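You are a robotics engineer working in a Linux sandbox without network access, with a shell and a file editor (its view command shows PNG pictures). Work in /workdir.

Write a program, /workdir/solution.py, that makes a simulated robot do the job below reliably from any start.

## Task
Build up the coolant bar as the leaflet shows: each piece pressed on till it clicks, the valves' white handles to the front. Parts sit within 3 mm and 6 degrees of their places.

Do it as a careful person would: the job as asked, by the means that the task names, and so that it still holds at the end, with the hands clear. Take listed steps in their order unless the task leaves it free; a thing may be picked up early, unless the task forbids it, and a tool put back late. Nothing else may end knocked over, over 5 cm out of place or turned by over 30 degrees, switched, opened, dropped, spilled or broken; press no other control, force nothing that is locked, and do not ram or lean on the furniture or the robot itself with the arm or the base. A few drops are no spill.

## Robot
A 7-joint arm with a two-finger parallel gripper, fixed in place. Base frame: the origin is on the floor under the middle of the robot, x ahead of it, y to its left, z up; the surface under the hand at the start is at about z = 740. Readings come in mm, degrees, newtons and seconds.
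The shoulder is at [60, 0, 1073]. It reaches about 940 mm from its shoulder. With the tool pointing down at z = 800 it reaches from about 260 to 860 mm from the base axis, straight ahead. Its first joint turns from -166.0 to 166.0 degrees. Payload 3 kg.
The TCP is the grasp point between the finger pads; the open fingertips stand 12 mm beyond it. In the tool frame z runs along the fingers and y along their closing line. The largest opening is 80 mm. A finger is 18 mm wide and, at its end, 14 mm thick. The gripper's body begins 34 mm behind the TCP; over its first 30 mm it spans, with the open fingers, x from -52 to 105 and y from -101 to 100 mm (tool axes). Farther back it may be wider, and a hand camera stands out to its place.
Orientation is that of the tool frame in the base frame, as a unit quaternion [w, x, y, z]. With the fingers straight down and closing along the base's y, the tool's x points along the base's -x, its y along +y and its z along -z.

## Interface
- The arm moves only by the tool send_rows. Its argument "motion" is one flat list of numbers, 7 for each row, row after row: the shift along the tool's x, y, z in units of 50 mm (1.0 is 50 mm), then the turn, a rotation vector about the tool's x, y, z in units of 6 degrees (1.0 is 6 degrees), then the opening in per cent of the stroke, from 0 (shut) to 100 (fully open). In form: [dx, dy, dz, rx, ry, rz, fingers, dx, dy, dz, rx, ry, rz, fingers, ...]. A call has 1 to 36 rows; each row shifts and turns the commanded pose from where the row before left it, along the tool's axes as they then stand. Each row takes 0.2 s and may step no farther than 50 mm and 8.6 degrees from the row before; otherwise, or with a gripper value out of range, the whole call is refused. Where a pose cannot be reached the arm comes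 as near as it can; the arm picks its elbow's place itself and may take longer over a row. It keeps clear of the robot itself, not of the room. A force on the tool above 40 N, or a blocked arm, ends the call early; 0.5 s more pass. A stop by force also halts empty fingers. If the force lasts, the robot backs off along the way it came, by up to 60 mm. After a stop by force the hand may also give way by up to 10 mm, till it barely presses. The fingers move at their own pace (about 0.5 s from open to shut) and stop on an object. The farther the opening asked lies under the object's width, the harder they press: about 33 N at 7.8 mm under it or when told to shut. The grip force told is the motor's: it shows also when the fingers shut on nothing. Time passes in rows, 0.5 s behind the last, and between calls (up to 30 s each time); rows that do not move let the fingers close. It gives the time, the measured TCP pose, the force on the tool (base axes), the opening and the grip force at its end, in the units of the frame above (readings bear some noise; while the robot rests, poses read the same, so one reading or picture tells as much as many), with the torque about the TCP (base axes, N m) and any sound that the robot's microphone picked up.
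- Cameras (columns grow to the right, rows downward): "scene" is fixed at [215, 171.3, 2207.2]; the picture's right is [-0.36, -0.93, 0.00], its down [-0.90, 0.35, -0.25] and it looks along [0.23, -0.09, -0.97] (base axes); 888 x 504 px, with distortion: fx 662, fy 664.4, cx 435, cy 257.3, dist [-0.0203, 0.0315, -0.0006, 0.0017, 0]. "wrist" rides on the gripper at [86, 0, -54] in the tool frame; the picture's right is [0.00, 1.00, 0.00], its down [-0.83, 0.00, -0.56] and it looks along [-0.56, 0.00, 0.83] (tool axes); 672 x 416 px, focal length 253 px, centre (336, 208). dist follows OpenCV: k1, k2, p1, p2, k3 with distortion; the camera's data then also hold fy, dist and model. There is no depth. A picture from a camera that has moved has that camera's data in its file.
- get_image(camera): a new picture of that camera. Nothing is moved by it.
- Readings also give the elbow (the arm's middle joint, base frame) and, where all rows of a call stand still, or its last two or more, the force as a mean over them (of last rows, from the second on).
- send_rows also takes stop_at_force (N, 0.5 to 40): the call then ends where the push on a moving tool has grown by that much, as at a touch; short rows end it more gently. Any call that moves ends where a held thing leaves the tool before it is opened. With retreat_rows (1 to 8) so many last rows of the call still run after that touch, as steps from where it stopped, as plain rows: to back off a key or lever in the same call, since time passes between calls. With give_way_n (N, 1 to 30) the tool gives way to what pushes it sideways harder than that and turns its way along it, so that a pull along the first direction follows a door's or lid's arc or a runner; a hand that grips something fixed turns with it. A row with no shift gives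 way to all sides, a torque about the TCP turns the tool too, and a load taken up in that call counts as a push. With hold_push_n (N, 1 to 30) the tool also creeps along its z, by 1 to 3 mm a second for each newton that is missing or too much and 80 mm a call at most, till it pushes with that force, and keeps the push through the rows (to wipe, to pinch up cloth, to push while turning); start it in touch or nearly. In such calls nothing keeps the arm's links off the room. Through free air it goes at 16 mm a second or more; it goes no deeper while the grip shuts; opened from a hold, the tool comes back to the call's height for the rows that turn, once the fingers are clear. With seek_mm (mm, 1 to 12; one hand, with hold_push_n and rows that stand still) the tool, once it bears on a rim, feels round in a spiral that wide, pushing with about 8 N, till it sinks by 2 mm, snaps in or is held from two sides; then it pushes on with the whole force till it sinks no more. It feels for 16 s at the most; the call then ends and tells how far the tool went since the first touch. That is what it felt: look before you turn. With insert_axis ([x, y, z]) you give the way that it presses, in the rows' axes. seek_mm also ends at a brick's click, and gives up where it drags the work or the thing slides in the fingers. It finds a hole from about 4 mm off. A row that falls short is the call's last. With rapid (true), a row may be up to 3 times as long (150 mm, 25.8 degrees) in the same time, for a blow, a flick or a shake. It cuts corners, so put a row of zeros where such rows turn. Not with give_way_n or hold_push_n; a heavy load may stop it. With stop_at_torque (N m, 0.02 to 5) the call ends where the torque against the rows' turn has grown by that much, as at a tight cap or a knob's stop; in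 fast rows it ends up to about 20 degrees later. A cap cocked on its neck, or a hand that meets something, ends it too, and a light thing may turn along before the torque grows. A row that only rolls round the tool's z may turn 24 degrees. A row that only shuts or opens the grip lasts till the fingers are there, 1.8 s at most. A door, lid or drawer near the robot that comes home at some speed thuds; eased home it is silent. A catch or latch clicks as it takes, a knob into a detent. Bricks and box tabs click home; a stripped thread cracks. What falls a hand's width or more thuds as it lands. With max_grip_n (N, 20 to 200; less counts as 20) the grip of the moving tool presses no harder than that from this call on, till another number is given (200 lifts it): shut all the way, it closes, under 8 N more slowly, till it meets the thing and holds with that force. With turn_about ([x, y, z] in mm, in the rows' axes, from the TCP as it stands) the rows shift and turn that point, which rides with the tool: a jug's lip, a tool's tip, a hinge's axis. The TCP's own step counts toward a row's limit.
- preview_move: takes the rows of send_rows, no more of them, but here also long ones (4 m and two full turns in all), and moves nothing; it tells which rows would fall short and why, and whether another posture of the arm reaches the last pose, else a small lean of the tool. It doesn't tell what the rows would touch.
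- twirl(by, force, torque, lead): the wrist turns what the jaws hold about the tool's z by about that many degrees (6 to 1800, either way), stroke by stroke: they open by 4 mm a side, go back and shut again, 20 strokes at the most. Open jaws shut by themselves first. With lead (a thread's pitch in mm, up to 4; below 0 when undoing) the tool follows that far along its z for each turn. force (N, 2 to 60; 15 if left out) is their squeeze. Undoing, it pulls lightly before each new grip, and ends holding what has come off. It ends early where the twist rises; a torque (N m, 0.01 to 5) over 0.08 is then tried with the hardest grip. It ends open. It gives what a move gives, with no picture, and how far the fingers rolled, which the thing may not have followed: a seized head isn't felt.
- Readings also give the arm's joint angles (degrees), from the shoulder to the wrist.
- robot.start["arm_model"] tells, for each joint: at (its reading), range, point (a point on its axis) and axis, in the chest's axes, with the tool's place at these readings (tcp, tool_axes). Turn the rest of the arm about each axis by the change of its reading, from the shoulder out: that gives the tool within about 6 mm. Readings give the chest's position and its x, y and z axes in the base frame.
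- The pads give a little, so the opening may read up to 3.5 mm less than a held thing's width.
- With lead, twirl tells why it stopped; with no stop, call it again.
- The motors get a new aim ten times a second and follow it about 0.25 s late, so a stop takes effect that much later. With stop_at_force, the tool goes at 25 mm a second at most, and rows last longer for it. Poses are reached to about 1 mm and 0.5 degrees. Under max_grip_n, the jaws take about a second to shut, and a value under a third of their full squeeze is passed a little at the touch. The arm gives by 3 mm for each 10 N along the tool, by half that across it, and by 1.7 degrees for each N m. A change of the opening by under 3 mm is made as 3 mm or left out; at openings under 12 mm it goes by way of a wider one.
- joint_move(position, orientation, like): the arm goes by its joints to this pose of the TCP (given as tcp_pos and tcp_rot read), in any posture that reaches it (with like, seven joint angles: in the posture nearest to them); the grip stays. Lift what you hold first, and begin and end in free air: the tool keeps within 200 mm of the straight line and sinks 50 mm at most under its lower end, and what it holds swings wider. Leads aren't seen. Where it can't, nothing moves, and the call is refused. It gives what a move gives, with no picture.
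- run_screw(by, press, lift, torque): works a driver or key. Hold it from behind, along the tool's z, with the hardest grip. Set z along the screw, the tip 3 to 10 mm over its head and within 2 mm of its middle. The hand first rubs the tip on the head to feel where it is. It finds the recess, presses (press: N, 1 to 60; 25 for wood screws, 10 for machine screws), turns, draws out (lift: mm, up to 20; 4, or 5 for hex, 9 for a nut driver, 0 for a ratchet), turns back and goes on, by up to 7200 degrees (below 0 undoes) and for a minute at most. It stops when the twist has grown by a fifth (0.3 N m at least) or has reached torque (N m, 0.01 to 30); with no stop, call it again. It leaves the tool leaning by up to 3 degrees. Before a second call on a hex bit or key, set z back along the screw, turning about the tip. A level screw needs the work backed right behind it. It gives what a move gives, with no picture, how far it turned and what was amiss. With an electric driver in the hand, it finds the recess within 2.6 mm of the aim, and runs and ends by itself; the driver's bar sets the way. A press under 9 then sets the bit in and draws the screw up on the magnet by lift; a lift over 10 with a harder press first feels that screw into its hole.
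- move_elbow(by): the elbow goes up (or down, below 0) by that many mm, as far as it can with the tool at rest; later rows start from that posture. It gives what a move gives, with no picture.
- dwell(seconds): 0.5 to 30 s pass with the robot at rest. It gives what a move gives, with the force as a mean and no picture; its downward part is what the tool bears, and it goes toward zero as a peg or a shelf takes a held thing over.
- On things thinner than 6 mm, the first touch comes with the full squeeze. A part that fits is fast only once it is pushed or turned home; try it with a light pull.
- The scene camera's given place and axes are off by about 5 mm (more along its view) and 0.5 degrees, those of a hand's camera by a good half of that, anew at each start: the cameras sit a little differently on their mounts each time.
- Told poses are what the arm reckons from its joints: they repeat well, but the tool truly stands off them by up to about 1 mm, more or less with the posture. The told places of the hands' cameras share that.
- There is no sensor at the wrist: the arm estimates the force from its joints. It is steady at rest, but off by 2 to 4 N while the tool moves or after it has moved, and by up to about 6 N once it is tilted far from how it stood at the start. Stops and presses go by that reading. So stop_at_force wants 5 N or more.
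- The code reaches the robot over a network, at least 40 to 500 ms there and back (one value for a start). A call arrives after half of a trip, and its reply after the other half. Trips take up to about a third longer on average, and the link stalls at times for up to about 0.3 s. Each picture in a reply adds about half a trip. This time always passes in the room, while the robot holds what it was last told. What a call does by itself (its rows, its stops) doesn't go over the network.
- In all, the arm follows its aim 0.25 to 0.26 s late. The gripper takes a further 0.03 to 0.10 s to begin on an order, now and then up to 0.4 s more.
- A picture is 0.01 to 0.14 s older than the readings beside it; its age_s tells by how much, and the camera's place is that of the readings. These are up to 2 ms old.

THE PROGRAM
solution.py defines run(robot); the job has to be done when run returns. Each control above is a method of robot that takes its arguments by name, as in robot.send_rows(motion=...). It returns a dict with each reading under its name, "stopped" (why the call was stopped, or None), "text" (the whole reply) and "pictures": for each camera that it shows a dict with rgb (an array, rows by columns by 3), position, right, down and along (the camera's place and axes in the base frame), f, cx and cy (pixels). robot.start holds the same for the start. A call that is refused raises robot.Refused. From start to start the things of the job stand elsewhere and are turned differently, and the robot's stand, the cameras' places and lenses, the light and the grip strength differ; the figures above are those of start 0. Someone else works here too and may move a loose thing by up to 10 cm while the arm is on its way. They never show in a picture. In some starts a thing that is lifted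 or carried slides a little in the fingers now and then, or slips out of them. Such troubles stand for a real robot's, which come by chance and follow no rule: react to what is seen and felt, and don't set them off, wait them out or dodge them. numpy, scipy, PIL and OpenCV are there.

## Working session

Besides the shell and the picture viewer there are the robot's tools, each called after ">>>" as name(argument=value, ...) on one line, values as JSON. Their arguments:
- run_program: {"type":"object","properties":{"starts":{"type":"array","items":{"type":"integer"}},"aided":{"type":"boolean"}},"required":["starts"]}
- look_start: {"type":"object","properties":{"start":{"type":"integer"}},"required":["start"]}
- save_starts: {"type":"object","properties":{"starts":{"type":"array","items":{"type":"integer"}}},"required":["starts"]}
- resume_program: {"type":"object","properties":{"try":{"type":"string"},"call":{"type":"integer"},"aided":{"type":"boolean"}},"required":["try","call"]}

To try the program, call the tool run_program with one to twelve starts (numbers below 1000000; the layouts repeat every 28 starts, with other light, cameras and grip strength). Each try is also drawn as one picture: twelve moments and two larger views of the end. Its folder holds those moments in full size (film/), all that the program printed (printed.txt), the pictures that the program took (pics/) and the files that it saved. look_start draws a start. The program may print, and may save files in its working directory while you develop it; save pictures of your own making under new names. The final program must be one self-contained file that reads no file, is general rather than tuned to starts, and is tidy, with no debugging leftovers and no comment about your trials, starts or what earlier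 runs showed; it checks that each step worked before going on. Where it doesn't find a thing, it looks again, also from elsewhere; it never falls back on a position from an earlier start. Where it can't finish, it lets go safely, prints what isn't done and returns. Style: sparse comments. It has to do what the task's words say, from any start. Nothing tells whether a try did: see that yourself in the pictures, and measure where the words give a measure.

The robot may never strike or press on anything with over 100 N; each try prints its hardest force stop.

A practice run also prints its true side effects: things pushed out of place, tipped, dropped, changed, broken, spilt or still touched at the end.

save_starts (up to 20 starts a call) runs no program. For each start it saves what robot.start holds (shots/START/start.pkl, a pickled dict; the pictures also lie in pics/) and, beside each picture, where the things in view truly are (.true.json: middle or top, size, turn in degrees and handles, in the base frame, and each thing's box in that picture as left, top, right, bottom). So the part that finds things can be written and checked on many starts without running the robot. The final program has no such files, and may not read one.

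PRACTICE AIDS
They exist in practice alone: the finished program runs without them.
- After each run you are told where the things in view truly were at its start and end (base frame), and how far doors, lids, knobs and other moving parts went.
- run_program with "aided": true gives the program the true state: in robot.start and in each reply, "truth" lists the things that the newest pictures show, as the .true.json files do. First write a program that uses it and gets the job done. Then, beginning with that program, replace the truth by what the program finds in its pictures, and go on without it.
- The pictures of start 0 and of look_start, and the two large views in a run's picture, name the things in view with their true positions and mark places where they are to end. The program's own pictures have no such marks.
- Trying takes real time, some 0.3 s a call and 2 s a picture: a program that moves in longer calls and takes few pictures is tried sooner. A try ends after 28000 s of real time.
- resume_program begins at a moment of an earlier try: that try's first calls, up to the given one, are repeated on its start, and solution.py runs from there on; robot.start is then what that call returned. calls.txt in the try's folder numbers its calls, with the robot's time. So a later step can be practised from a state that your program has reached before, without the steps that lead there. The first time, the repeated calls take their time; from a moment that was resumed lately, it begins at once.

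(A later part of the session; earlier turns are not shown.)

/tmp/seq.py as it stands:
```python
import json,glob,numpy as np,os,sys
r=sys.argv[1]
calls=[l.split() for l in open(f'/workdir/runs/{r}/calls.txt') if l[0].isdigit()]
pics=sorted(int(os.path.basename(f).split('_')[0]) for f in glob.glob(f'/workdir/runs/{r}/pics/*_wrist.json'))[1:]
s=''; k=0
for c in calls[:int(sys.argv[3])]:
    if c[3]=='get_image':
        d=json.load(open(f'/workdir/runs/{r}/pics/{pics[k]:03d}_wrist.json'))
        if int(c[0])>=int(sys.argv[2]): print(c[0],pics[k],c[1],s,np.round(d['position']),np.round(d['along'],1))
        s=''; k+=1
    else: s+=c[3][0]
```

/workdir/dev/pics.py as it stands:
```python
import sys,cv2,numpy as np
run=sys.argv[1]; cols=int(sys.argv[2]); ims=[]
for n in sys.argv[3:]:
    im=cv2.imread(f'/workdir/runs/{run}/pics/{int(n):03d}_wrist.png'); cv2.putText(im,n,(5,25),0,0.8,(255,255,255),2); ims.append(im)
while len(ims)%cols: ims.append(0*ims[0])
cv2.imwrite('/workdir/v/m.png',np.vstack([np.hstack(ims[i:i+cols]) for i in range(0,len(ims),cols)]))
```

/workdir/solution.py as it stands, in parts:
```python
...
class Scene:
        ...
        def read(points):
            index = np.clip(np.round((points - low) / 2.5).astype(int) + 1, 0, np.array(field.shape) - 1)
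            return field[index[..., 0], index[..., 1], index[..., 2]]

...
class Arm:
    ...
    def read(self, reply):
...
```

>>> run_program(starts=[212,213,214,215,216,217,218,219,220,221,222,223], aided=false)

```text
start 212: the program ran to its end; ended at 1150 s after 677 calls; force stops 0; side effects: none; picture: runs/036_start212/film.png
truly, at the start (base frame, mm): red valve middle [242.0, 721.0, 781.0], turned -11.0 degrees; green valve middle [301.0, 628.0, 781.0], turned -23.0 degrees; yellow valve middle [319.0, 706.0, 781.0], turned 1.0 degrees; long jointed pipe middle [731.0, 190.0, 823.0], turned -45.0 degrees; short jointed pipe middle [698.0, 107.0, 765.0], turned -155.0 degrees; medium jointed pipe middle [491.0, 357.0, 753.0], turned 119.0 degrees; jet nozzle middle [574.0, 280.0, 749.0], turned -96.0 degrees; fan nozzle middle [596.0, 502.0, 750.0], turned -143.0 degrees; rose nozzle middle [639.0, 314.0, 759.0], turned -89.0 degrees
truly, at the end (base frame, mm): blanking cap middle [468.0, 444.0, 803.0], turned -59.0 degrees; red valve middle [417.0, 484.0, 819.0], turned -47.0 degrees; green valve middle [509.0, 392.0, 820.0], turned -47.0 degrees; yellow valve middle [555.0, 346.0, 819.0], turned -47.0 degrees; long jointed pipe middle [423.0, 490.0, 906.0], turned -100.0 degrees; short jointed pipe middle [515.0, 398.0, 863.0], turned -75.0 degrees; medium jointed pipe middle [561.0, 352.0, 885.0], turned -40.0 degrees; jet nozzle middle [423.0, 490.0, 991.0], turned 14.0 degrees; fan nozzle middle [515.0, 398.0, 903.0], turned 135.0 degrees; rose nozzle middle [561.0, 352.0, 940.0], turned -73.0 degrees
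The coolant bar is built.

start 213: the program ran to its end; ended at 1173 s after 770 calls; force stops 0; side effects: none; picture: runs/036_start213/film.png
truly, at the start (base frame, mm): blanking cap middle [404.0, 452.0, 752.0], turned -149.0 degrees; red valve middle [305.0, 720.0, 781.0], turned -58.0 degrees; green valve middle [278.0, 614.0, 781.0], turned -70.0 degrees; yellow valve middle [347.0, 654.0, 781.0], turned -46.0 degrees; long jointed pipe middle [749.0, 280.0, 823.0], turned -32.0 degrees; short jointed pipe middle [636.0, 118.0, 753.0], turned 126.0 degrees; medium jointed pipe middle [861.0, 191.0, 757.0], turned 12.0 degrees; jet nozzle middle [569.0, 498.0, 749.0], turned 116.0 degrees; fan nozzle middle [499.0, 297.0, 750.0], turned 115.0 degrees; rose nozzle middle [576.0, 211.0, 759.0], turned 8.0 degrees
truly, at the end (base frame, mm): blanking cap middle [468.0, 444.0, 803.0], turned 60.0 degrees; red valve middle [417.0, 484.0, 819.0], turned -46.0 degrees; green valve middle [509.0, 392.0, 820.0], turned -44.0 degrees; yellow valve middle [555.0, 346.0, 819.0], turned -45.0 degrees; long jointed pipe middle [423.0, 489.0, 906.0], turned 31.0 degrees; short jointed pipe middle [515.0, 397.0, 864.0], turned -19.0 degrees; medium jointed pipe middle [561.0, 352.0, 885.0], turned -135.0 degrees; jet nozzle middle [423.0, 489.0, 989.0], turned -44.0 degrees; fan nozzle middle [515.0, 397.0, 902.0], turned 135.0 degrees; rose nozzle middle [561.0, 352.0, 940.0], turned -44.0 degrees
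Trying again: a move was stopped: stopped in row 2: the held thing left the tool; the commanded pose is now the measured one.
The coolant bar is built.

start 214: the program ran to its end; ended at 1302 s after 767 calls; force stops 0; side effects: none; picture: runs/036_start214/film.png
truly, at the start (base frame, mm): blanking cap middle [421.0, 646.0, 752.0], turned 31.0 degrees; red valve middle [308.0, 751.0, 781.0], turned -63.0 degrees; green valve middle [183.0, 563.0, 750.0], turned -93.0 degrees; yellow valve middle [343.0, 682.0, 781.0], turned -51.0 degrees; long jointed pipe middle [751.0, 279.0, 823.0], turned -40.0 degrees; short jointed pipe middle [541.0, 321.0, 753.0], turned -71.0 degrees; medium jointed pipe middle [662.0, 395.0, 753.0], turned -170.0 degrees; jet nozzle middle [779.0, 335.0, 749.0], turned 168.0 degrees; fan nozzle middle [591.0, 418.0, 750.0], turned 151.0 degrees; rose nozzle middle [717.0, 195.0, 771.0], turned 131.0 degrees
truly, at the end (base frame, mm): blanking cap middle [433.0, 479.0, 803.0], turned -47.0 degrees; red valve middle [381.0, 519.0, 819.0], turned -46.0 degrees; green valve middle [473.0, 427.0, 819.0], turned -45.0 degrees; yellow valve middle [519.0, 382.0, 819.0], turned -46.0 degrees; long jointed pipe middle [386.0, 525.0, 906.0], turned -131.0 degrees; short jointed pipe middle [479.0, 433.0, 863.0], turned -44.0 degrees; medium jointed pipe middle [525.0, 387.0, 885.0], turned -30.0 degrees; jet nozzle middle [386.0, 525.0, 989.0], turned 0.0 degrees; fan nozzle middle [479.0, 433.0, 901.0], turned 135.0 degrees; rose nozzle middle [524.0, 387.0, 940.0], turned -148.0 degrees
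Trying again: something has been moved.
The coolant bar is built.

start 215: the program ran to its end; ended at 1190 s after 723 calls; force stops 0; side effects: none; picture: runs/036_start215/film.png
truly, at the start (base frame, mm): blanking cap middle [209.0, 541.0, 752.0], turned -170.0 degrees; red valve middle [241.0, 756.0, 781.0], turned -32.0 degrees; green valve middle [164.0, 611.0, 750.0], turned 46.0 degrees; yellow valve middle [307.0, 715.0, 781.0], turned -20.0 degrees; long jointed pipe middle [682.0, 315.0, 823.0], turned -45.0 degrees; short jointed pipe middle [557.0, 397.0, 753.0], turned 70.0 degrees; medium jointed pipe middle [543.0, 483.0, 753.0], turned -5.0 degrees; jet nozzle middle [616.0, 404.0, 749.0], turned -70.0 degrees; fan nozzle middle [495.0, 306.0, 750.0], turned 161.0 degrees; rose nozzle middle [707.0, 148.0, 759.0], turned 141.0 degrees; pipe board middle [654.0, 286.0, 751.0], turned -45.0 degrees
truly, at the end (base frame, mm): blanking cap middle [398.0, 514.0, 803.0], turned -85.0 degrees; red valve middle [346.0, 555.0, 819.0], turned -46.0 degrees; green valve middle [438.0, 463.0, 819.0], turned -45.0 degrees; yellow valve middle [484.0, 417.0, 819.0], turned -47.0 degrees; long jointed pipe middle [352.0, 561.0, 906.0], turned -50.0 degrees; short jointed pipe middle [443.0, 469.0, 863.0], turned -138.0 degrees; medium jointed pipe middle [490.0, 422.0, 885.0], turned -76.0 degrees; jet nozzle middle [353.0, 561.0, 990.0], turned -49.0 degrees; fan nozzle middle [443.0, 469.0, 902.0], turned 135.0 degrees; rose nozzle middle [490.0, 422.0, 940.0], turned -108.0 degrees
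The coolant bar is built.

start 216: the program ran to its end; ended at 1010 s after 685 calls; force stops 0; side effects: none; picture: runs/036_start216/film.png
truly, at the start (base frame, mm): blanking cap middle [445.0, 632.0, 752.0], turned 128.0 degrees; red valve middle [274.0, 632.0, 761.0], turned 104.0 degrees; green valve middle [299.0, 479.0, 761.0], turned -162.0 degrees; yellow valve middle [353.0, 569.0, 781.0], turned -4.0 degrees; long jointed pipe middle [810.0, 161.0, 823.0], turned -47.0 degrees; short jointed pipe middle [659.0, 199.0, 753.0], turned -102.0 degrees; medium jointed pipe middle [676.0, 394.0, 753.0], turned -2.0 degrees; jet nozzle middle [629.0, 170.0, 749.0], turned 73.0 degrees; fan nozzle middle [767.0, 235.0, 764.0], turned -69.0 degrees; rose nozzle middle [858.0, 264.0, 759.0], turned 71.0 degrees; valve board middle [306.0, 549.0, 751.0], turned -16.0 degrees
truly, at the end (base frame, mm): blanking cap middle [539.0, 373.0, 803.0], turned 44.0 degrees; red valve middle [488.0, 413.0, 820.0], turned -45.0 degrees; green valve middle [580.0, 321.0, 819.0], turned -43.0 degrees; yellow valve middle [625.0, 276.0, 819.0], turned -47.0 degrees; long jointed pipe middle [493.0, 419.0, 907.0], turned -58.0 degrees; short jointed pipe middle [586.0, 327.0, 863.0], turned 62.0 degrees; medium jointed pipe middle [630.0, 281.0, 885.0], turned -75.0 degrees; jet nozzle middle [493.0, 420.0, 990.0], turned -86.0 degrees; fan nozzle middle [586.0, 327.0, 901.0], turned 135.0 degrees; rose nozzle middle [630.0, 281.0, 941.0], turned -174.0 degrees
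The coolant bar is built.

start 217: the program ran to its end; ended at 1169 s after 723 calls; force stops 0; side effects: none; picture: runs/036_start217/film.png
truly, at the start (base frame, mm): blanking cap middle [448.0, 610.0, 752.0], turned 120.0 degrees; red valve middle [282.0, 720.0, 781.0], turned -52.0 degrees; green valve middle [220.0, 561.0, 750.0], turned 81.0 degrees; yellow valve middle [320.0, 658.0, 765.0], turned -166.0 degrees; long jointed pipe middle [753.0, 315.0, 823.0], turned -45.0 degrees; short jointed pipe middle [548.0, 285.0, 753.0], turned -7.0 degrees; medium jointed pipe middle [662.0, 434.0, 753.0], turned -175.0 degrees; jet nozzle middle [877.0, 240.0, 749.0], turned -75.0 degrees; fan nozzle middle [619.0, 378.0, 750.0], turned -47.0 degrees; rose nozzle middle [586.0, 224.0, 759.0], turned 26.0 degrees
truly, at the end (base frame, mm): blanking cap middle [468.0, 514.0, 803.0], turned 17.0 degrees; red valve middle [417.0, 555.0, 819.0], turned -44.0 degrees; green valve middle [509.0, 463.0, 820.0], turned -43.0 degrees; yellow valve middle [555.0, 417.0, 819.0], turned -43.0 degrees; long jointed pipe middle [423.0, 561.0, 906.0], turned -38.0 degrees; short jointed pipe middle [515.0, 468.0, 864.0], turned -57.0 degrees; medium jointed pipe middle [560.0, 422.0, 885.0], turned -176.0 degrees; jet nozzle middle [423.0, 561.0, 990.0], turned -3.0 degrees; fan nozzle middle [515.0, 468.0, 902.0], turned 135.0 degrees; rose nozzle middle [561.0, 422.0, 940.0], turned 69.0 degrees
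The coolant bar is built.

start 218: the program ran to its end; ended at 1371 s after 796 calls; force stops 0; side effects: none; picture: runs/036_start218/film.png
truly, at the start (base frame, mm): blanking cap middle [532.0, 626.0, 752.0], turned 56.0 degrees; red valve middle [298.0, 727.0, 781.0], turned -34.0 degrees; green valve middle [315.0, 619.0, 781.0], turned -46.0 degrees; yellow valve middle [362.0, 683.0, 781.0], turned -22.0 degrees; long jointed pipe middle [836.0, 273.0, 823.0], turned -47.0 degrees; short jointed pipe middle [735.0, 98.0, 753.0], turned 99.0 degrees; medium jointed pipe middle [716.0, 386.0, 753.0], turned -52.0 degrees; jet nozzle middle [578.0, 503.0, 749.0], turned -174.0 degrees; fan nozzle middle [658.0, 360.0, 750.0], turned 14.0 degrees; rose nozzle middle [709.0, 207.0, 759.0], turned -163.0 degrees; valve board middle [311.0, 679.0, 751.0], turned -34.0 degrees
truly, at the end (base frame, mm): blanking cap middle [504.0, 479.0, 803.0], turned -59.0 degrees; red valve middle [452.0, 519.0, 819.0], turned -43.0 degrees; green valve middle [544.0, 428.0, 819.0], turned -47.0 degrees; yellow valve middle [590.0, 382.0, 819.0], turned -47.0 degrees; long jointed pipe middle [458.0, 525.0, 906.0], turned 132.0 degrees; short jointed pipe middle [550.0, 433.0, 863.0], turned -28.0 degrees; medium jointed pipe middle [596.0, 387.0, 885.0], turned -32.0 degrees; jet nozzle middle [458.0, 525.0, 989.0], turned -121.0 degrees; fan nozzle middle [550.0, 433.0, 901.0], turned 135.0 degrees; rose nozzle middle [595.0, 387.0, 941.0], turned -100.0 degrees
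The coolant bar is built.

start 219: the program ran to its end; ended at 970 s after 693 calls; force stops 0; side effects: none; picture: runs/036_start219/film.png
truly, at the start (base frame, mm): blanking cap middle [396.0, 577.0, 752.0], turned 19.0 degrees; red valve middle [359.0, 784.0, 781.0], turned -38.0 degrees; green valve middle [368.0, 676.0, 781.0], turned -50.0 degrees; yellow valve middle [420.0, 737.0, 781.0], turned -26.0 degrees; long jointed pipe middle [788.0, 350.0, 823.0], turned -45.0 degrees; short jointed pipe middle [696.0, 419.0, 758.0], turned 115.0 degrees; medium jointed pipe middle [741.0, 164.0, 753.0], turned -18.0 degrees; jet nozzle middle [707.0, 328.0, 761.0], turned 134.0 degrees; fan nozzle middle [566.0, 371.0, 750.0], turned -170.0 degrees; rose nozzle middle [724.0, 468.0, 759.0], turned 98.0 degrees; valve board middle [369.0, 736.0, 751.0], turned -38.0 degrees
truly, at the end (base frame, mm): blanking cap middle [504.0, 550.0, 803.0], turned -177.0 degrees; red valve middle [452.0, 590.0, 819.0], turned -45.0 degrees; green valve middle [544.0, 498.0, 819.0], turned -43.0 degrees; yellow valve middle [590.0, 452.0, 819.0], turned -46.0 degrees; long jointed pipe middle [458.0, 595.0, 906.0], turned 78.0 degrees; short jointed pipe middle [549.0, 503.0, 863.0], turned -135.0 degrees; medium jointed pipe middle [595.0, 458.0, 885.0], turned -62.0 degrees; jet nozzle middle [458.0, 595.0, 989.0], turned -104.0 degrees; fan nozzle middle [549.0, 503.0, 901.0], turned 135.0 degrees; rose nozzle middle [595.0, 458.0, 941.0], turned 161.0 degrees
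The coolant bar is built.

start 220: the program ran to its end; ended at 1201 s after 798 calls; force stops 0; side effects: none; picture: runs/036_start220/film.png
truly, at the start (base frame, mm): blanking cap middle [294.0, 574.0, 752.0], turned -115.0 degrees; red valve middle [394.0, 755.0, 781.0], turned -43.0 degrees; green valve middle [337.0, 517.0, 750.0], turned 31.0 degrees; yellow valve middle [451.0, 703.0, 781.0], turned -31.0 degrees; long jointed pipe middle [817.0, 203.0, 823.0], turned -65.0 degrees; short jointed pipe middle [869.0, 306.0, 753.0], turned -43.0 degrees; medium jointed pipe middle [705.0, 399.0, 753.0], turned -91.0 degrees; jet nozzle middle [506.0, 326.0, 749.0], turned -133.0 degrees; fan nozzle middle [762.0, 37.0, 750.0], turned -102.0 degrees; rose nozzle middle [707.0, 253.0, 771.0], turned -103.0 degrees; pipe board middle [781.0, 186.0, 751.0], turned -65.0 degrees
truly, at the end (base frame, mm): blanking cap middle [539.0, 444.0, 803.0], turned -153.0 degrees; red valve middle [488.0, 484.0, 819.0], turned -45.0 degrees; green valve middle [579.0, 392.0, 819.0], turned -45.0 degrees; yellow valve middle [625.0, 346.0, 819.0], turned -45.0 degrees; long jointed pipe middle [493.0, 489.0, 906.0], turned 77.0 degrees; short jointed pipe middle [585.0, 398.0, 863.0], turned -130.0 degrees; medium jointed pipe middle [631.0, 351.0, 885.0], turned -83.0 degrees; jet nozzle middle [493.0, 489.0, 990.0], turned -90.0 degrees; fan nozzle middle [585.0, 398.0, 902.0], turned 136.0 degrees; rose nozzle middle [631.0, 351.0, 940.0], turned -130.0 degrees
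Trying again: a move was stopped: the held thing left the tool; the commanded pose is now the measured one.
The coolant bar is built.

start 221: the program ran to its end; ended at 1568 s after 925 calls; force stops 1, the hardest at 41 N; side effects: none; picture: runs/036_start221/film.png
truly, at the start (base frame, mm): blanking cap middle [610.0, 466.0, 752.0], turned -62.0 degrees; red valve middle [348.0, 602.0, 781.0], turned -54.0 degrees; green valve middle [298.0, 434.0, 750.0], turned -8.0 degrees; yellow valve middle [394.0, 540.0, 781.0], turned -42.0 degrees; long jointed pipe middle [762.0, 181.0, 823.0], turned -43.0 degrees; short jointed pipe middle [715.0, 198.0, 765.0], turned -14.0 degrees; medium jointed pipe middle [512.0, 383.0, 753.0], turned -73.0 degrees; jet nozzle middle [768.0, -6.0, 749.0], turned -74.0 degrees; fan nozzle middle [561.0, 493.0, 750.0], turned -30.0 degrees; rose nozzle middle [578.0, 279.0, 759.0], turned 119.0 degrees; valve board middle [345.0, 553.0, 751.0], turned -54.0 degrees
truly, at the end (base frame, mm): blanking cap middle [539.0, 444.0, 803.0], turned -12.0 degrees; red valve middle [488.0, 484.0, 819.0], turned -44.0 degrees; green valve middle [580.0, 392.0, 819.0], turned -43.0 degrees; yellow valve middle [625.0, 346.0, 819.0], turned -48.0 degrees; long jointed pipe middle [493.0, 490.0, 906.0], turned 17.0 degrees; short jointed pipe middle [585.0, 397.0, 864.0], turned -88.0 degrees; medium jointed pipe middle [631.0, 352.0, 885.0], turned 121.0 degrees; jet nozzle middle [493.0, 490.0, 989.0], turned -49.0 degrees; fan nozzle middle [584.0, 397.0, 902.0], turned 135.0 degrees; rose nozzle middle [631.0, 352.0, 940.0], turned -20.0 degrees
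Trying again: a move was stopped: stopped in row 2: the force on the tool passed its limit at 41 N (the readings are from after the stop); the commanded pose is now the measured one.
Trying again: something has been moved.
The coolant bar is built.

start 222: the program ran to its end; ended at 1070 s after 709 calls; force stops 0; side effects: none; picture: runs/036_start222/film.png
truly, at the start (base frame, mm): blanking cap middle [345.0, 776.0, 752.0], turned 69.0 degrees; red valve middle [230.0, 664.0, 765.0], turned -79.0 degrees; green valve middle [297.0, 585.0, 761.0], turned 14.0 degrees; yellow valve middle [324.0, 643.0, 766.0], turned -26.0 degrees; long jointed pipe middle [717.0, 307.0, 823.0], turned -37.0 degrees; short jointed pipe middle [552.0, 487.0, 753.0], turned -71.0 degrees; medium jointed pipe middle [742.0, 242.0, 765.0], turned -78.0 degrees; jet nozzle middle [781.0, 136.0, 749.0], turned -101.0 degrees; fan nozzle middle [556.0, 223.0, 750.0], turned -135.0 degrees; rose nozzle middle [479.0, 325.0, 759.0], turned 13.0 degrees; pipe board middle [693.0, 275.0, 751.0], turned -37.0 degrees
truly, at the end (base frame, mm): blanking cap middle [433.0, 479.0, 803.0], turned 54.0 degrees; red valve middle [381.0, 519.0, 819.0], turned -44.0 degrees; green valve middle [474.0, 427.0, 819.0], turned -43.0 degrees; yellow valve middle [519.0, 382.0, 819.0], turned -45.0 degrees; long jointed pipe middle [387.0, 525.0, 906.0], turned -153.0 degrees; short jointed pipe middle [479.0, 433.0, 863.0], turned -140.0 degrees; medium jointed pipe middle [525.0, 388.0, 885.0], turned -43.0 degrees; jet nozzle middle [386.0, 525.0, 989.0], turned -65.0 degrees; fan nozzle middle [479.0, 433.0, 902.0], turned 135.0 degrees; rose nozzle middle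 [525.0, 388.0, 940.0], turned -112.0 degrees
The coolant bar is built.

start 223: the program ran to its end; ended at 1484 s after 812 calls; force stops 0; side effects: none; picture: runs/036_start223/film.png
truly, at the start (base frame, mm): blanking cap middle [376.0, 423.0, 752.0], turned -127.0 degrees; red valve middle [320.0, 588.0, 781.0], turned -65.0 degrees; green valve middle [238.0, 489.0, 758.0], turned -176.0 degrees; yellow valve middle [353.0, 518.0, 781.0], turned -53.0 degrees; long jointed pipe middle [866.0, 222.0, 823.0], turned -53.0 degrees; short jointed pipe middle [724.0, 355.0, 753.0], turned -143.0 degrees; medium jointed pipe middle [494.0, 477.0, 753.0], turned 133.0 degrees; jet nozzle middle [642.0, 396.0, 749.0], turned 172.0 degrees; fan nozzle middle [567.0, 476.0, 750.0], turned 162.0 degrees; rose nozzle middle [737.0, 49.0, 759.0], turned -149.0 degrees; valve board middle [307.0, 540.0, 751.0], turned -65.0 degrees
truly, at the end (base frame, mm): blanking cap middle [504.0, 408.0, 803.0], turned -140.0 degrees; red valve middle [453.0, 448.0, 819.0], turned -42.0 degrees; green valve middle [544.0, 357.0, 819.0], turned -43.0 degrees; yellow valve middle [590.0, 311.0, 819.0], turned -46.0 degrees; long jointed pipe middle [458.0, 454.0, 906.0], turned 120.0 degrees; short jointed pipe middle [550.0, 362.0, 863.0], turned -61.0 degrees; medium jointed pipe middle [595.0, 317.0, 885.0], turned -58.0 degrees; jet nozzle middle [458.0, 454.0, 989.0], turned -12.0 degrees; fan nozzle middle [550.0, 362.0, 901.0], turned 132.0 degrees; rose nozzle middle [595.0, 317.0, 941.0], turned -157.0 degrees
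Trying again: the medium pipe is not where it was.
The coolant bar is built.
```

```bash
cd /workdir; python3 /tmp/seq.py 036_start221 40 760 | cut -c1-110; python3 /tmp/seq.py 036_start212 620 700
```

```text
43 54 92.0 jjd [616. 327. 947.] [-0.3  0.5 -0.8]
47 59 97.5 jjd [586. 443. 978.] [-0.1 -0.1 -1. ]
54 68 139.0 sjjjjd [565. 214. 912.] [ 0.8 -0.1 -0.6]
56 70 141.1 s [583. 218. 854.] [ 0.8 -0.1 -0.6]
69 86 164.0 sssssssjjjjd [502. 396. 851.] [-0.7 -0.4 -0.7]
72 89 168.9 jd [606. 221. 827.] [-0.9 -0.2 -0.5]
75 93 173.9 jd [481. 419. 848.] [-0.5 -0.5 -0.6]
82 102 201.4 ssssjd [613. 581. 927.] [-0.3 -0.5 -0.8]
84 104 203.5 s [612. 580. 868.] [-0.3 -0.5 -0.8]
94 115 220.2 sssssjjjd [180. 594. 872.] [-0.1 -0.6 -0.8]
102 125 246.7 ssssjjd [565. 394. 927.] [ 0.3  0.5 -0.8]
104 127 248.7 s [564. 393. 866.] [ 0.3  0.5 -0.8]
116 140 268.6 sssssssjjjd [562. 359. 920.] [-0.1  0.5 -0.8]
118 143 274.6 s [561. 358. 885.] [-0.1  0.5 -0.8]
138 165 299.6 sssssssssssssssssjd [534. 329. 883.] [ 0.   0.8 -0.6]
143 170 307.1 jjjd [426. 435. 883.] [ 0.8  0.  -0.6]
147 175 316.3 sjd [271. 596. 953.] [ 0.6  0.1 -0.8]
149 177 318.4 s [269. 596. 893.] [ 0.6  0.1 -0.8]
161 190 338.1 sssssssjjjd [410. 466. 936.] [ 0.5  0.1 -0.8]
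163 192 344.4 s [410. 465. 897.] [ 0.6  0.2 -0.8]
180 210 364.7 ssssssssssssssss [411. 465. 874.] [ 0.5  0.2 -0.8]
182 212 366.5 s [412. 459. 873.] [ 0.5  0.2 -0.8]
189 220 377.2 ssssjd [368. 482. 912.] [ 0.8  0.  -0.6]
193 224 383.9 jjd [486. 363. 912.] [ 0.   0.8 -0.6]
198 230 393.2 sjjd [292. 337. 934.] [-0.   0.2 -1. ]
200 232 395.1 s [292. 381. 894.] [-0.   0.2 -1. ]
213 246 416.2 sssssssjjjjd [614. 299. 871.] [-0.3  1.  -0.1]
215 248 422.5 s [615. 300. 835.] [-0.3  1.  -0.1]
233 267 443.8 sssssssssssssssss [615. 298. 809.] [-0.3  1.  -0. ]
235 269 445.4 s [615. 298. 811.] [-0.3  1.  -0.1]
237 271 447.0 s [615. 298. 812.] [-0.3  1.  -0.1]
245 280 458.6 sssssjd [579. 271. 912.] [ 0.   0.8 -0.6]
249 284 465.1 jjd [460. 390. 912.] [ 0.8  0.  -0.6]
254 289 477.4 sjds [510. 442. 930.] [ 0.5 -0.3 -0.8]
267 303 497.7 ssssssssssjd [460. 390. 912.] [ 0.8  0.  -0.6]
271 307 504.7 jjd [578. 271. 912.] [ 0.   0.8 -0.6]
277 314 518.6 sjjjd [318. 517. 952.] [ 0.5  0.2 -0.8]
279 316 520.5 s [318. 518. 892.] [ 0.5  0.2 -0.8]
291 329 541.4 sssssssjjjd [548. 328. 935.] [ 0.5  0.1 -0.8]
294 332 546.2 jd [536. 324. 938.] [ 0.7  0.2 -0.7]
296 334 553.3 s [538. 325. 903.] [ 0.7  0.2 -0.7]
324 363 590.2 sssssssssssssssssssssssjjjd [553. 168. 891.] [-0.  -0.7 -0.7]
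327 366 593.5 jd [485. 276. 909.] [ 0.  -0.6 -0.8]
336 376 611.3 sssssjjd [ 400.  207. 1129.] [ 0.4  0.4 -0.8]
340 380 616.7 jjd [ 166.  441. 1130.] [ 0.3  0.5 -0.8]
346 386 626.3 jjjjd [ 365.  654. 1170.] [-0. -0. -1.]
352 393 635.7 jjjjd [ 605.  414. 1170.] [-0. -0. -1.]
355 396 639.3 jd [ 844.  173. 1170.] [-0.  0. -1.]
361 402 649.3 jjjjd [ 634.  -26. 1130.] [ 0.5  0.3 -0.8]
366 408 668.8 jjjd [428. 464. 883.] [ 0.8 -0.2 -0.6]
371 413 677.2 jjjd [561. 331. 884.] [-0.2  0.8 -0.6]
374 416 680.9 jd [487. 363. 912.] [ 0.   0.8 -0.6]
378 420 687.5 jjd [368. 481. 912.] [ 0.8  0.  -0.6]
381 423 691.1 jd [460. 390. 912.] [ 0.8  0.  -0.6]
385 427 697.7 jjd [579. 271. 911.] [ 0.   0.8 -0.6]
390 433 713.0 sjjd [425. 247. 941.] [ 0.4 -0.4 -0.8]
392 435 714.9 s [424. 248. 880.] [ 0.4 -0.4 -0.8]
403 446 734.6 sssssssjjd [588. 276. 935.] [ 0.3  0.5 -0.8]
405 448 741.8 s [588. 275. 898.] [ 0.3  0.5 -0.8]
423 467 763.5 sssssssssssssssss [588. 274. 873.] [ 0.3  0.5 -0.8]
425 469 765.0 s [585. 277. 874.] [ 0.3  0.5 -0.8]
432 476 775.8 ssssjd [625. 225. 911.] [ 0.   0.8 -0.6]
437 481 783.3 jjjd [506. 343. 912.] [ 0.8  0.  -0.6]
442 487 795.4 sjjd [404. 342. 947.] [-0.1 -0.1 -1. ]
444 489 797.8 s [420. 358. 891.] [-0.1 -0.1 -1. ]
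457 502 820.2 sssssssjjjjd [610. 302. 880.] [-0.3  1.   0.1]
459 505 826.3 s [611. 305. 845.] [-0.3  1.   0.1]
474 520 843.8 ssssssssssssss [611. 303. 819.] [-0.3  1.   0.1]
481 527 854.0 ssssjd [578. 255. 949.] [ 0.   0.8 -0.6]
485 531 860.9 jjd [445. 389. 949.] [ 0.8  0.  -0.6]
490 537 876.4 sjjd [ 728.  100. 1036.] [ 0.2  0.5 -0.8]
492 539 878.5 s [727. 100. 976.] [ 0.2  0.5 -0.8]
504 551 900.8 sssssssjjjd [ 536.  412. 1066.] [-0.3  0.5 -0.8]
506 553 907.5 s [ 534.  417. 1036.] [-0.3  0.5 -0.9]
522 570 925.9 sssssssssssssss [ 535.  415. 1012.] [-0.3  0.5 -0.9]
524 572 927.5 s [ 536.  416. 1012.] [-0.3  0.5 -0.9]
531 579 937.6 ssssjd [ 485.  316. 1023.] [ 0.   0.8 -0.6]
535 583 944.6 jjd [ 321.  478. 1023.] [ 0.8  0.  -0.6]
539 587 963.9 sjd [334. 376. 864.] [ 0.8  0.4 -0.4]
541 590 966.0 s [362. 388. 812.] [ 0.8  0.4 -0.4]
547 596 976.5 ssjjd [ 400.  207. 1129.] [ 0.4  0.4 -0.8]
550 599 981.1 jd [ 167.  441. 1130.] [ 0.3  0.5 -0.8]
556 605 991.5 jjjjd [ 365.  653. 1170.] [-0.  0. -1.]
560 609 997.8 jjd [ 606.  412. 1170.] [-0. -0. -1.]
563 612 1002.2 jd [ 845.  172. 1170.] [-0.  0. -1.]
569 618 1012.4 jjjjd [ 633.  -26. 1130.] [ 0.5  0.3 -0.8]
574 624 1029.8 jjjd [353. 432. 936.] [ 0.8  0.  -0.6]
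579 629 1038.4 jjjd [529. 256. 937.] [ 0.   0.8 -0.6]
582 632 1042.3 jd [ 484.  315. 1023.] [ 0.   0.8 -0.6]
586 636 1049.1 jjd [ 321.  479. 1023.] [ 0.8  0.  -0.6]
591 641 1055.2 jjjd [468. 390. 976.] [ 0.7  0.  -0.7]
596 646 1062.9 jjjd [578. 255. 949.] [ 0.   0.8 -0.6]
599 649 1066.4 jd [625. 225. 912.] [ 0.   0.8 -0.6]
604 654 1074.3 jjjd [530. 370. 936.] [ 0.7 -0.1 -0.7]
610 661 1085.8 sjjjd [487. 294. 945.] [-0.   0.1 -1. ]
612 663 1087.8 s [469. 325. 898.] [-0.   0.1 -1. ]
625 676 1109.7 sssssssjjjjd [657. 252. 914.] [-0.3  1.  -0.1]
627 678 1115.8 s [658. 252. 877.] [-0.3  1.  -0. ]
642 693 1133.3 ssssssssssssss [658. 251. 852.] [-0.3  1.  -0. ]
644 695 1134.8 s [658. 251. 852.] [-0.3  1.  -0. ]
646 697 1136.6 s [658. 251. 852.] [-0.3  1.  -0. ]
654 706 1147.6 sssssjd [624. 193. 985.] [ 0.   0.8 -0.6]
658 710 1154.4 jjd [475. 342. 985.] [ 0.8  0.  -0.6]
664 716 1165.9 sjjjd [124. 484. 947.] [ 0.1  0.  -1. ]
666 718 1167.7 s [140. 516. 899.] [ 0.1  0.  -1. ]
679 731 1189.4 sssssssjjjjd [516. 328. 902.] [0.7 0.7 0.1]
681 733 1196.2 s [518. 328. 865.] [0.7 0.7 0.1]
695 748 1211.8 sssssssssssss [515. 328. 842.] [0.7 0.7 0.1]
697 750 1213.3 s [515. 329. 842.] [0.7 0.7 0.1]
699 752 1214.9 s [514. 329. 841.] [0.7 0.7 0.1]
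708 761 1228.8 ssssjjjd [438. 350. 978.] [ 0.8  0.2 -0.6]
712 765 1235.1 jjd [ 579.  269. 1008.] [ 0.   0.7 -0.7]
718 771 1249.0 sjjds [ 538.  467. 1025.] [ 0.3 -0.5 -0.8]
731 785 1267.5 ssssssssssjd [438. 352. 978.] [ 0.8  0.2 -0.6]
735 789 1273.5 jjd [ 579.  269. 1008.] [ 0.   0.7 -0.7]
743 797 1293.3 sjjjjds [492. 289. 803.] [0.7 0.8 0.1]
758 812 1315.9 sssssssssjjjjd [439. 351. 978.] [ 0.8  0.2 -0.6]
622 672 1067.2 sjds [ 316.  546. 1046.] [ 0.7 -0.4 -0.6]
635 685 1085.7 ssssssssssjd [ 237.  481. 1057.] [ 0.8  0.  -0.6]
639 689 1092.7 jjd [ 414.  304. 1057.] [ 0.   0.8 -0.6]
644 694 1099.2 jjjd [415. 267. 936.] [ 0.2  0.8 -0.6]
648 698 1106.4 jjd [283. 435. 937.] [ 0.8  0.  -0.6]
653 704 1113.0 jjjd [ 237.  482. 1056.] [ 0.8  0.  -0.6]
657 708 1119.9 jjd [ 414.  304. 1056.] [ 0.   0.8 -0.6]
662 713 1126.3 jjjd [ 506.  213. 1002.] [ 0.   0.8 -0.6]
667 718 1134.1 jjjd [ 388.  392. 1008.] [ 0.7  0.  -0.7]
670 721 1138.2 jd [ 395.  344. 1009.] [ 0.8  0.  -0.6]
674 725 1145.2 jjd [ 552.  186. 1009.] [ 0.   0.8 -0.6]
677 728 1150.1 jd [ 304.  234. 1161.] [ 0.5  0.5 -0.7]
```

```bash
cd /workdir; sed -n 294,324p runs/036_start221/calls.txt | awk '{printf "%s:%s ",$1,$2}'; python3 dev/pics.py 036_start221 2 329 332 334 363; cp v/m.png v/m221.png; python3 dev/pics.py 036_start212 2 713 718; cp v/m.png v/m212.png
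```

```text
294:546.2 295:553.0 296:553.3 297:555.5 298:556.8 299:557.8 300:558.8 301:560.2 302:561.4 303:562.5 304:563.9 305:564.9 306:566.0 307:567.0 308:568.0 309:569.3 310:570.7 311:571.9 312:573.3 313:574.2 314:575.2 315:576.2 316:577.2 317:578.6 318:580.0 319:583.8 320:585.6 321:587.2 322:588.6 323:589.9 324:590.2 
```

View /workdir/v/m221.png

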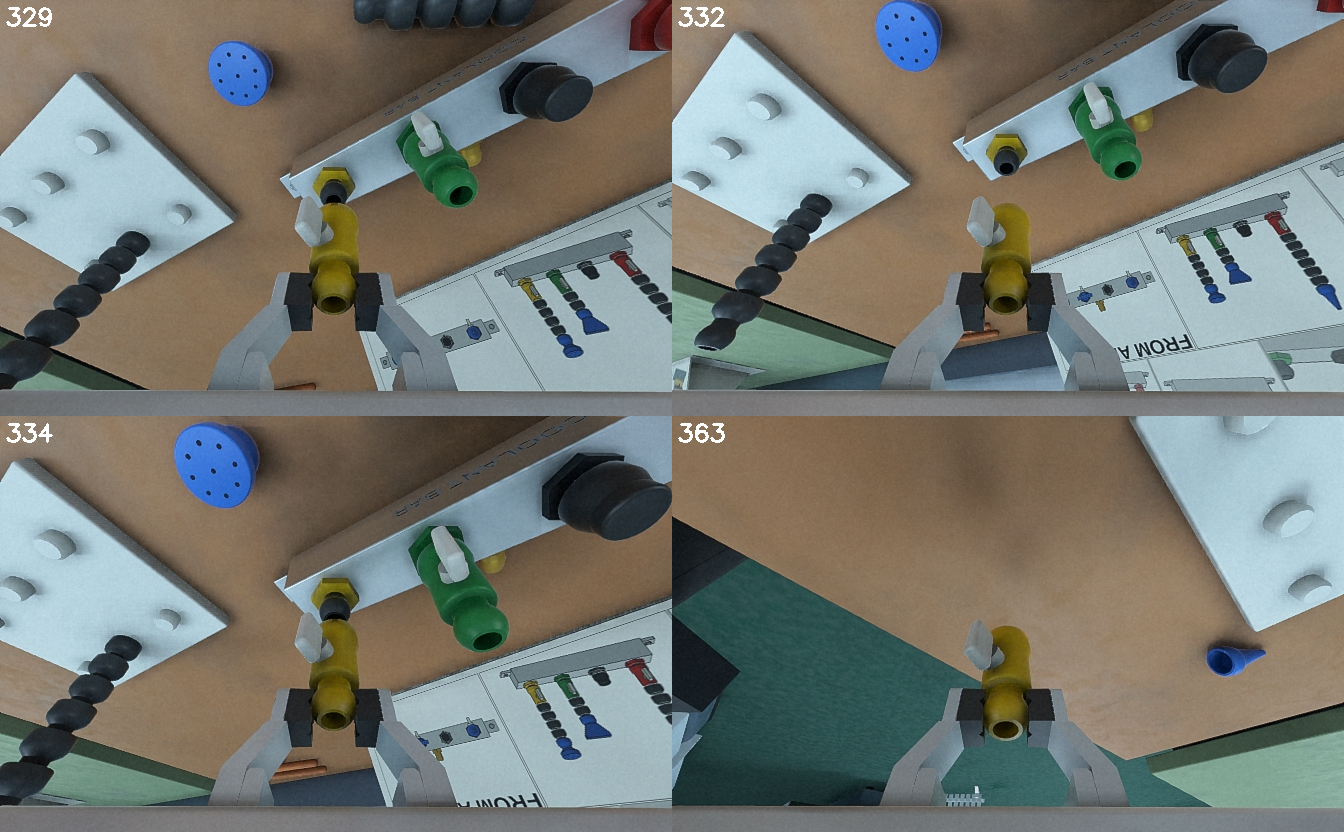

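View /workdir/v/m212.png

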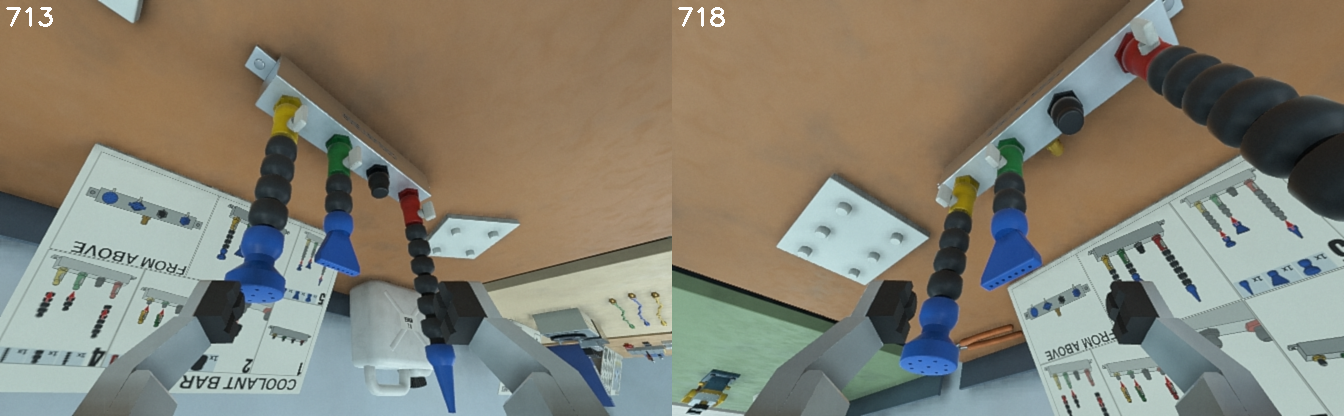

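```bash
cd /workdir && cmp solution.py dev/solution_036.py && echo SAME && wc -l solution.py && python3 -c "import ast;ast.parse(open('solution.py').read());print('parses')" && grep -nE "open\(|pickle|truth|imwrite|np\.load|np\.save|hook|start ?[0-9]" solution.py; echo "--- comments"; grep -nE "#" solution.py | head -60; ls; ls -d */036* 2>/dev/null | head -20
```

```text
SAME
2162 solution.py
parses
--- comments
26:# ---------------------------------------------------------------- geometry
118:# ---------------------------------------------------------------- kinematics
243:# ---------------------------------------------------------------- shapes
300:# A part's origin is the mouth of its socket, and its z runs up the axis. A valve's handle is at -y.
332:# The bar's origin is on the bench under its middle; x runs to the right and y to the back.
361:# ---------------------------------------------------------------- pictures
564:            swell, total = J.T @ weight, weight.sum() + 2  # blur and glare move a whole outline in or out
594:# ---------------------------------------------------------------- finding things
999:# ---------------------------------------------------------------- planning
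1184:        if name in self.scene.mounted and kind(name) == "valve":  # by the handle, if a pipe is in the way
1186:        if body.shape.length < 62:  # end to end, if it lies crosswise at the edge of reach
1396:# ---------------------------------------------------------------- moving
1515:                if not self.clicked:  # the jolt of the click itself may stop the move
1522:# ---------------------------------------------------------------- the job
1531:# Camera stations: mm ahead of the robot and left of the bar's middle, height, bearing and pitch.
1559:    # ---- where things belong
1605:    # ---- moving and looking
1688:    # ---- the stacks on the bar
1756:                break  # one picture is too little to go by
1825:    # ---- taking and putting
1966:        depth = level(heading(T[:3, 3] - view.eye))  # the one way in which the picture can't place the part
2033:    # ---- the order of work
__pycache__
dev
mk.sh
pics
runs
shots
solution.py
src
start0
v
runs/036_start212
runs/036_start213
runs/036_start214
runs/036_start215
runs/036_start216
runs/036_start217
runs/036_start218
runs/036_start219
runs/036_start220
runs/036_start221
runs/036_start222
runs/036_start223
```

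```bash
cd /workdir && for s in $(seq 212 223); do echo "=== $s"; cat runs/036_start$s/printed.txt | cut -c1-200; done; ls runs/036_start221
```

```text
=== 212
The coolant bar is built.
=== 213
Trying again: a move was stopped: stopped in row 2: the held thing left the tool; the commanded pose is now the measured one.
The coolant bar is built.
=== 214
Trying again: something has been moved.
The coolant bar is built.
=== 215
The coolant bar is built.
=== 216
The coolant bar is built.
=== 217
The coolant bar is built.
=== 218
The coolant bar is built.
=== 219
The coolant bar is built.
=== 220
Trying again: a move was stopped: the held thing left the tool; the commanded pose is now the measured one.
The coolant bar is built.
=== 221
Trying again: a move was stopped: stopped in row 2: the force on the tool passed its limit at 41 N (the readings are from after the stop); the commanded pose is now the measured one.
Trying again: something has been moved.
The coolant bar is built.
=== 222
The coolant bar is built.
=== 223
Trying again: the medium pipe is not where it was.
The coolant bar is built.
calls.txt
film
film.png
pics
printed.txt
solution.py
```

```bash
cd /workdir && sed -n 305,325p runs/036_start221/calls.txt | cut -c1-260; echo; for s in $(seq 212 223); do echo "$s thud: $(grep -ci thud runs/036_start$s/calls.txt) last: $(tail -1 runs/036_start$s/calls.txt | cut -c1-80)"; done
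```

```text
305 564.9 s send_rows
306 566.0 s send_rows
307 567.0 s send_rows
308 568.0 s send_rows
309 569.3 s send_rows
310 570.7 s send_rows
311 571.9 s send_rows
312 573.3 s send_rows
313 574.2 s send_rows
314 575.2 s send_rows
315 576.2 s send_rows
316 577.2 s send_rows
317 578.6 s send_rows
318 580.0 s send_rows
319 583.8 s send_rows
320 585.6 s joint_move
321 587.2 s joint_move
322 588.6 s joint_move
323 589.9 s dwell
324 590.2 s get_image
325 592.0 s joint_move

212 thud: 0 last: 677 1150.1 s get_image
213 thud: 0 last: 770 1172.9 s get_image
214 thud: 0 last: 767 1301.3 s get_image
215 thud: 0 last: 723 1189.8 s get_image
216 thud: 0 last: 685 1009.7 s get_image
217 thud: 0 last: 723 1169.2 s get_image
218 thud: 0 last: 796 1370.7 s get_image
219 thud: 0 last: 693 969.9 s get_image
220 thud: 0 last: 798 1200.8 s get_image
221 thud: 0 last: 925 1568.0 s get_image
222 thud: 0 last: 709 1069.7 s get_image
223 thud: 0 last: 812 1484.0 s get_image
```

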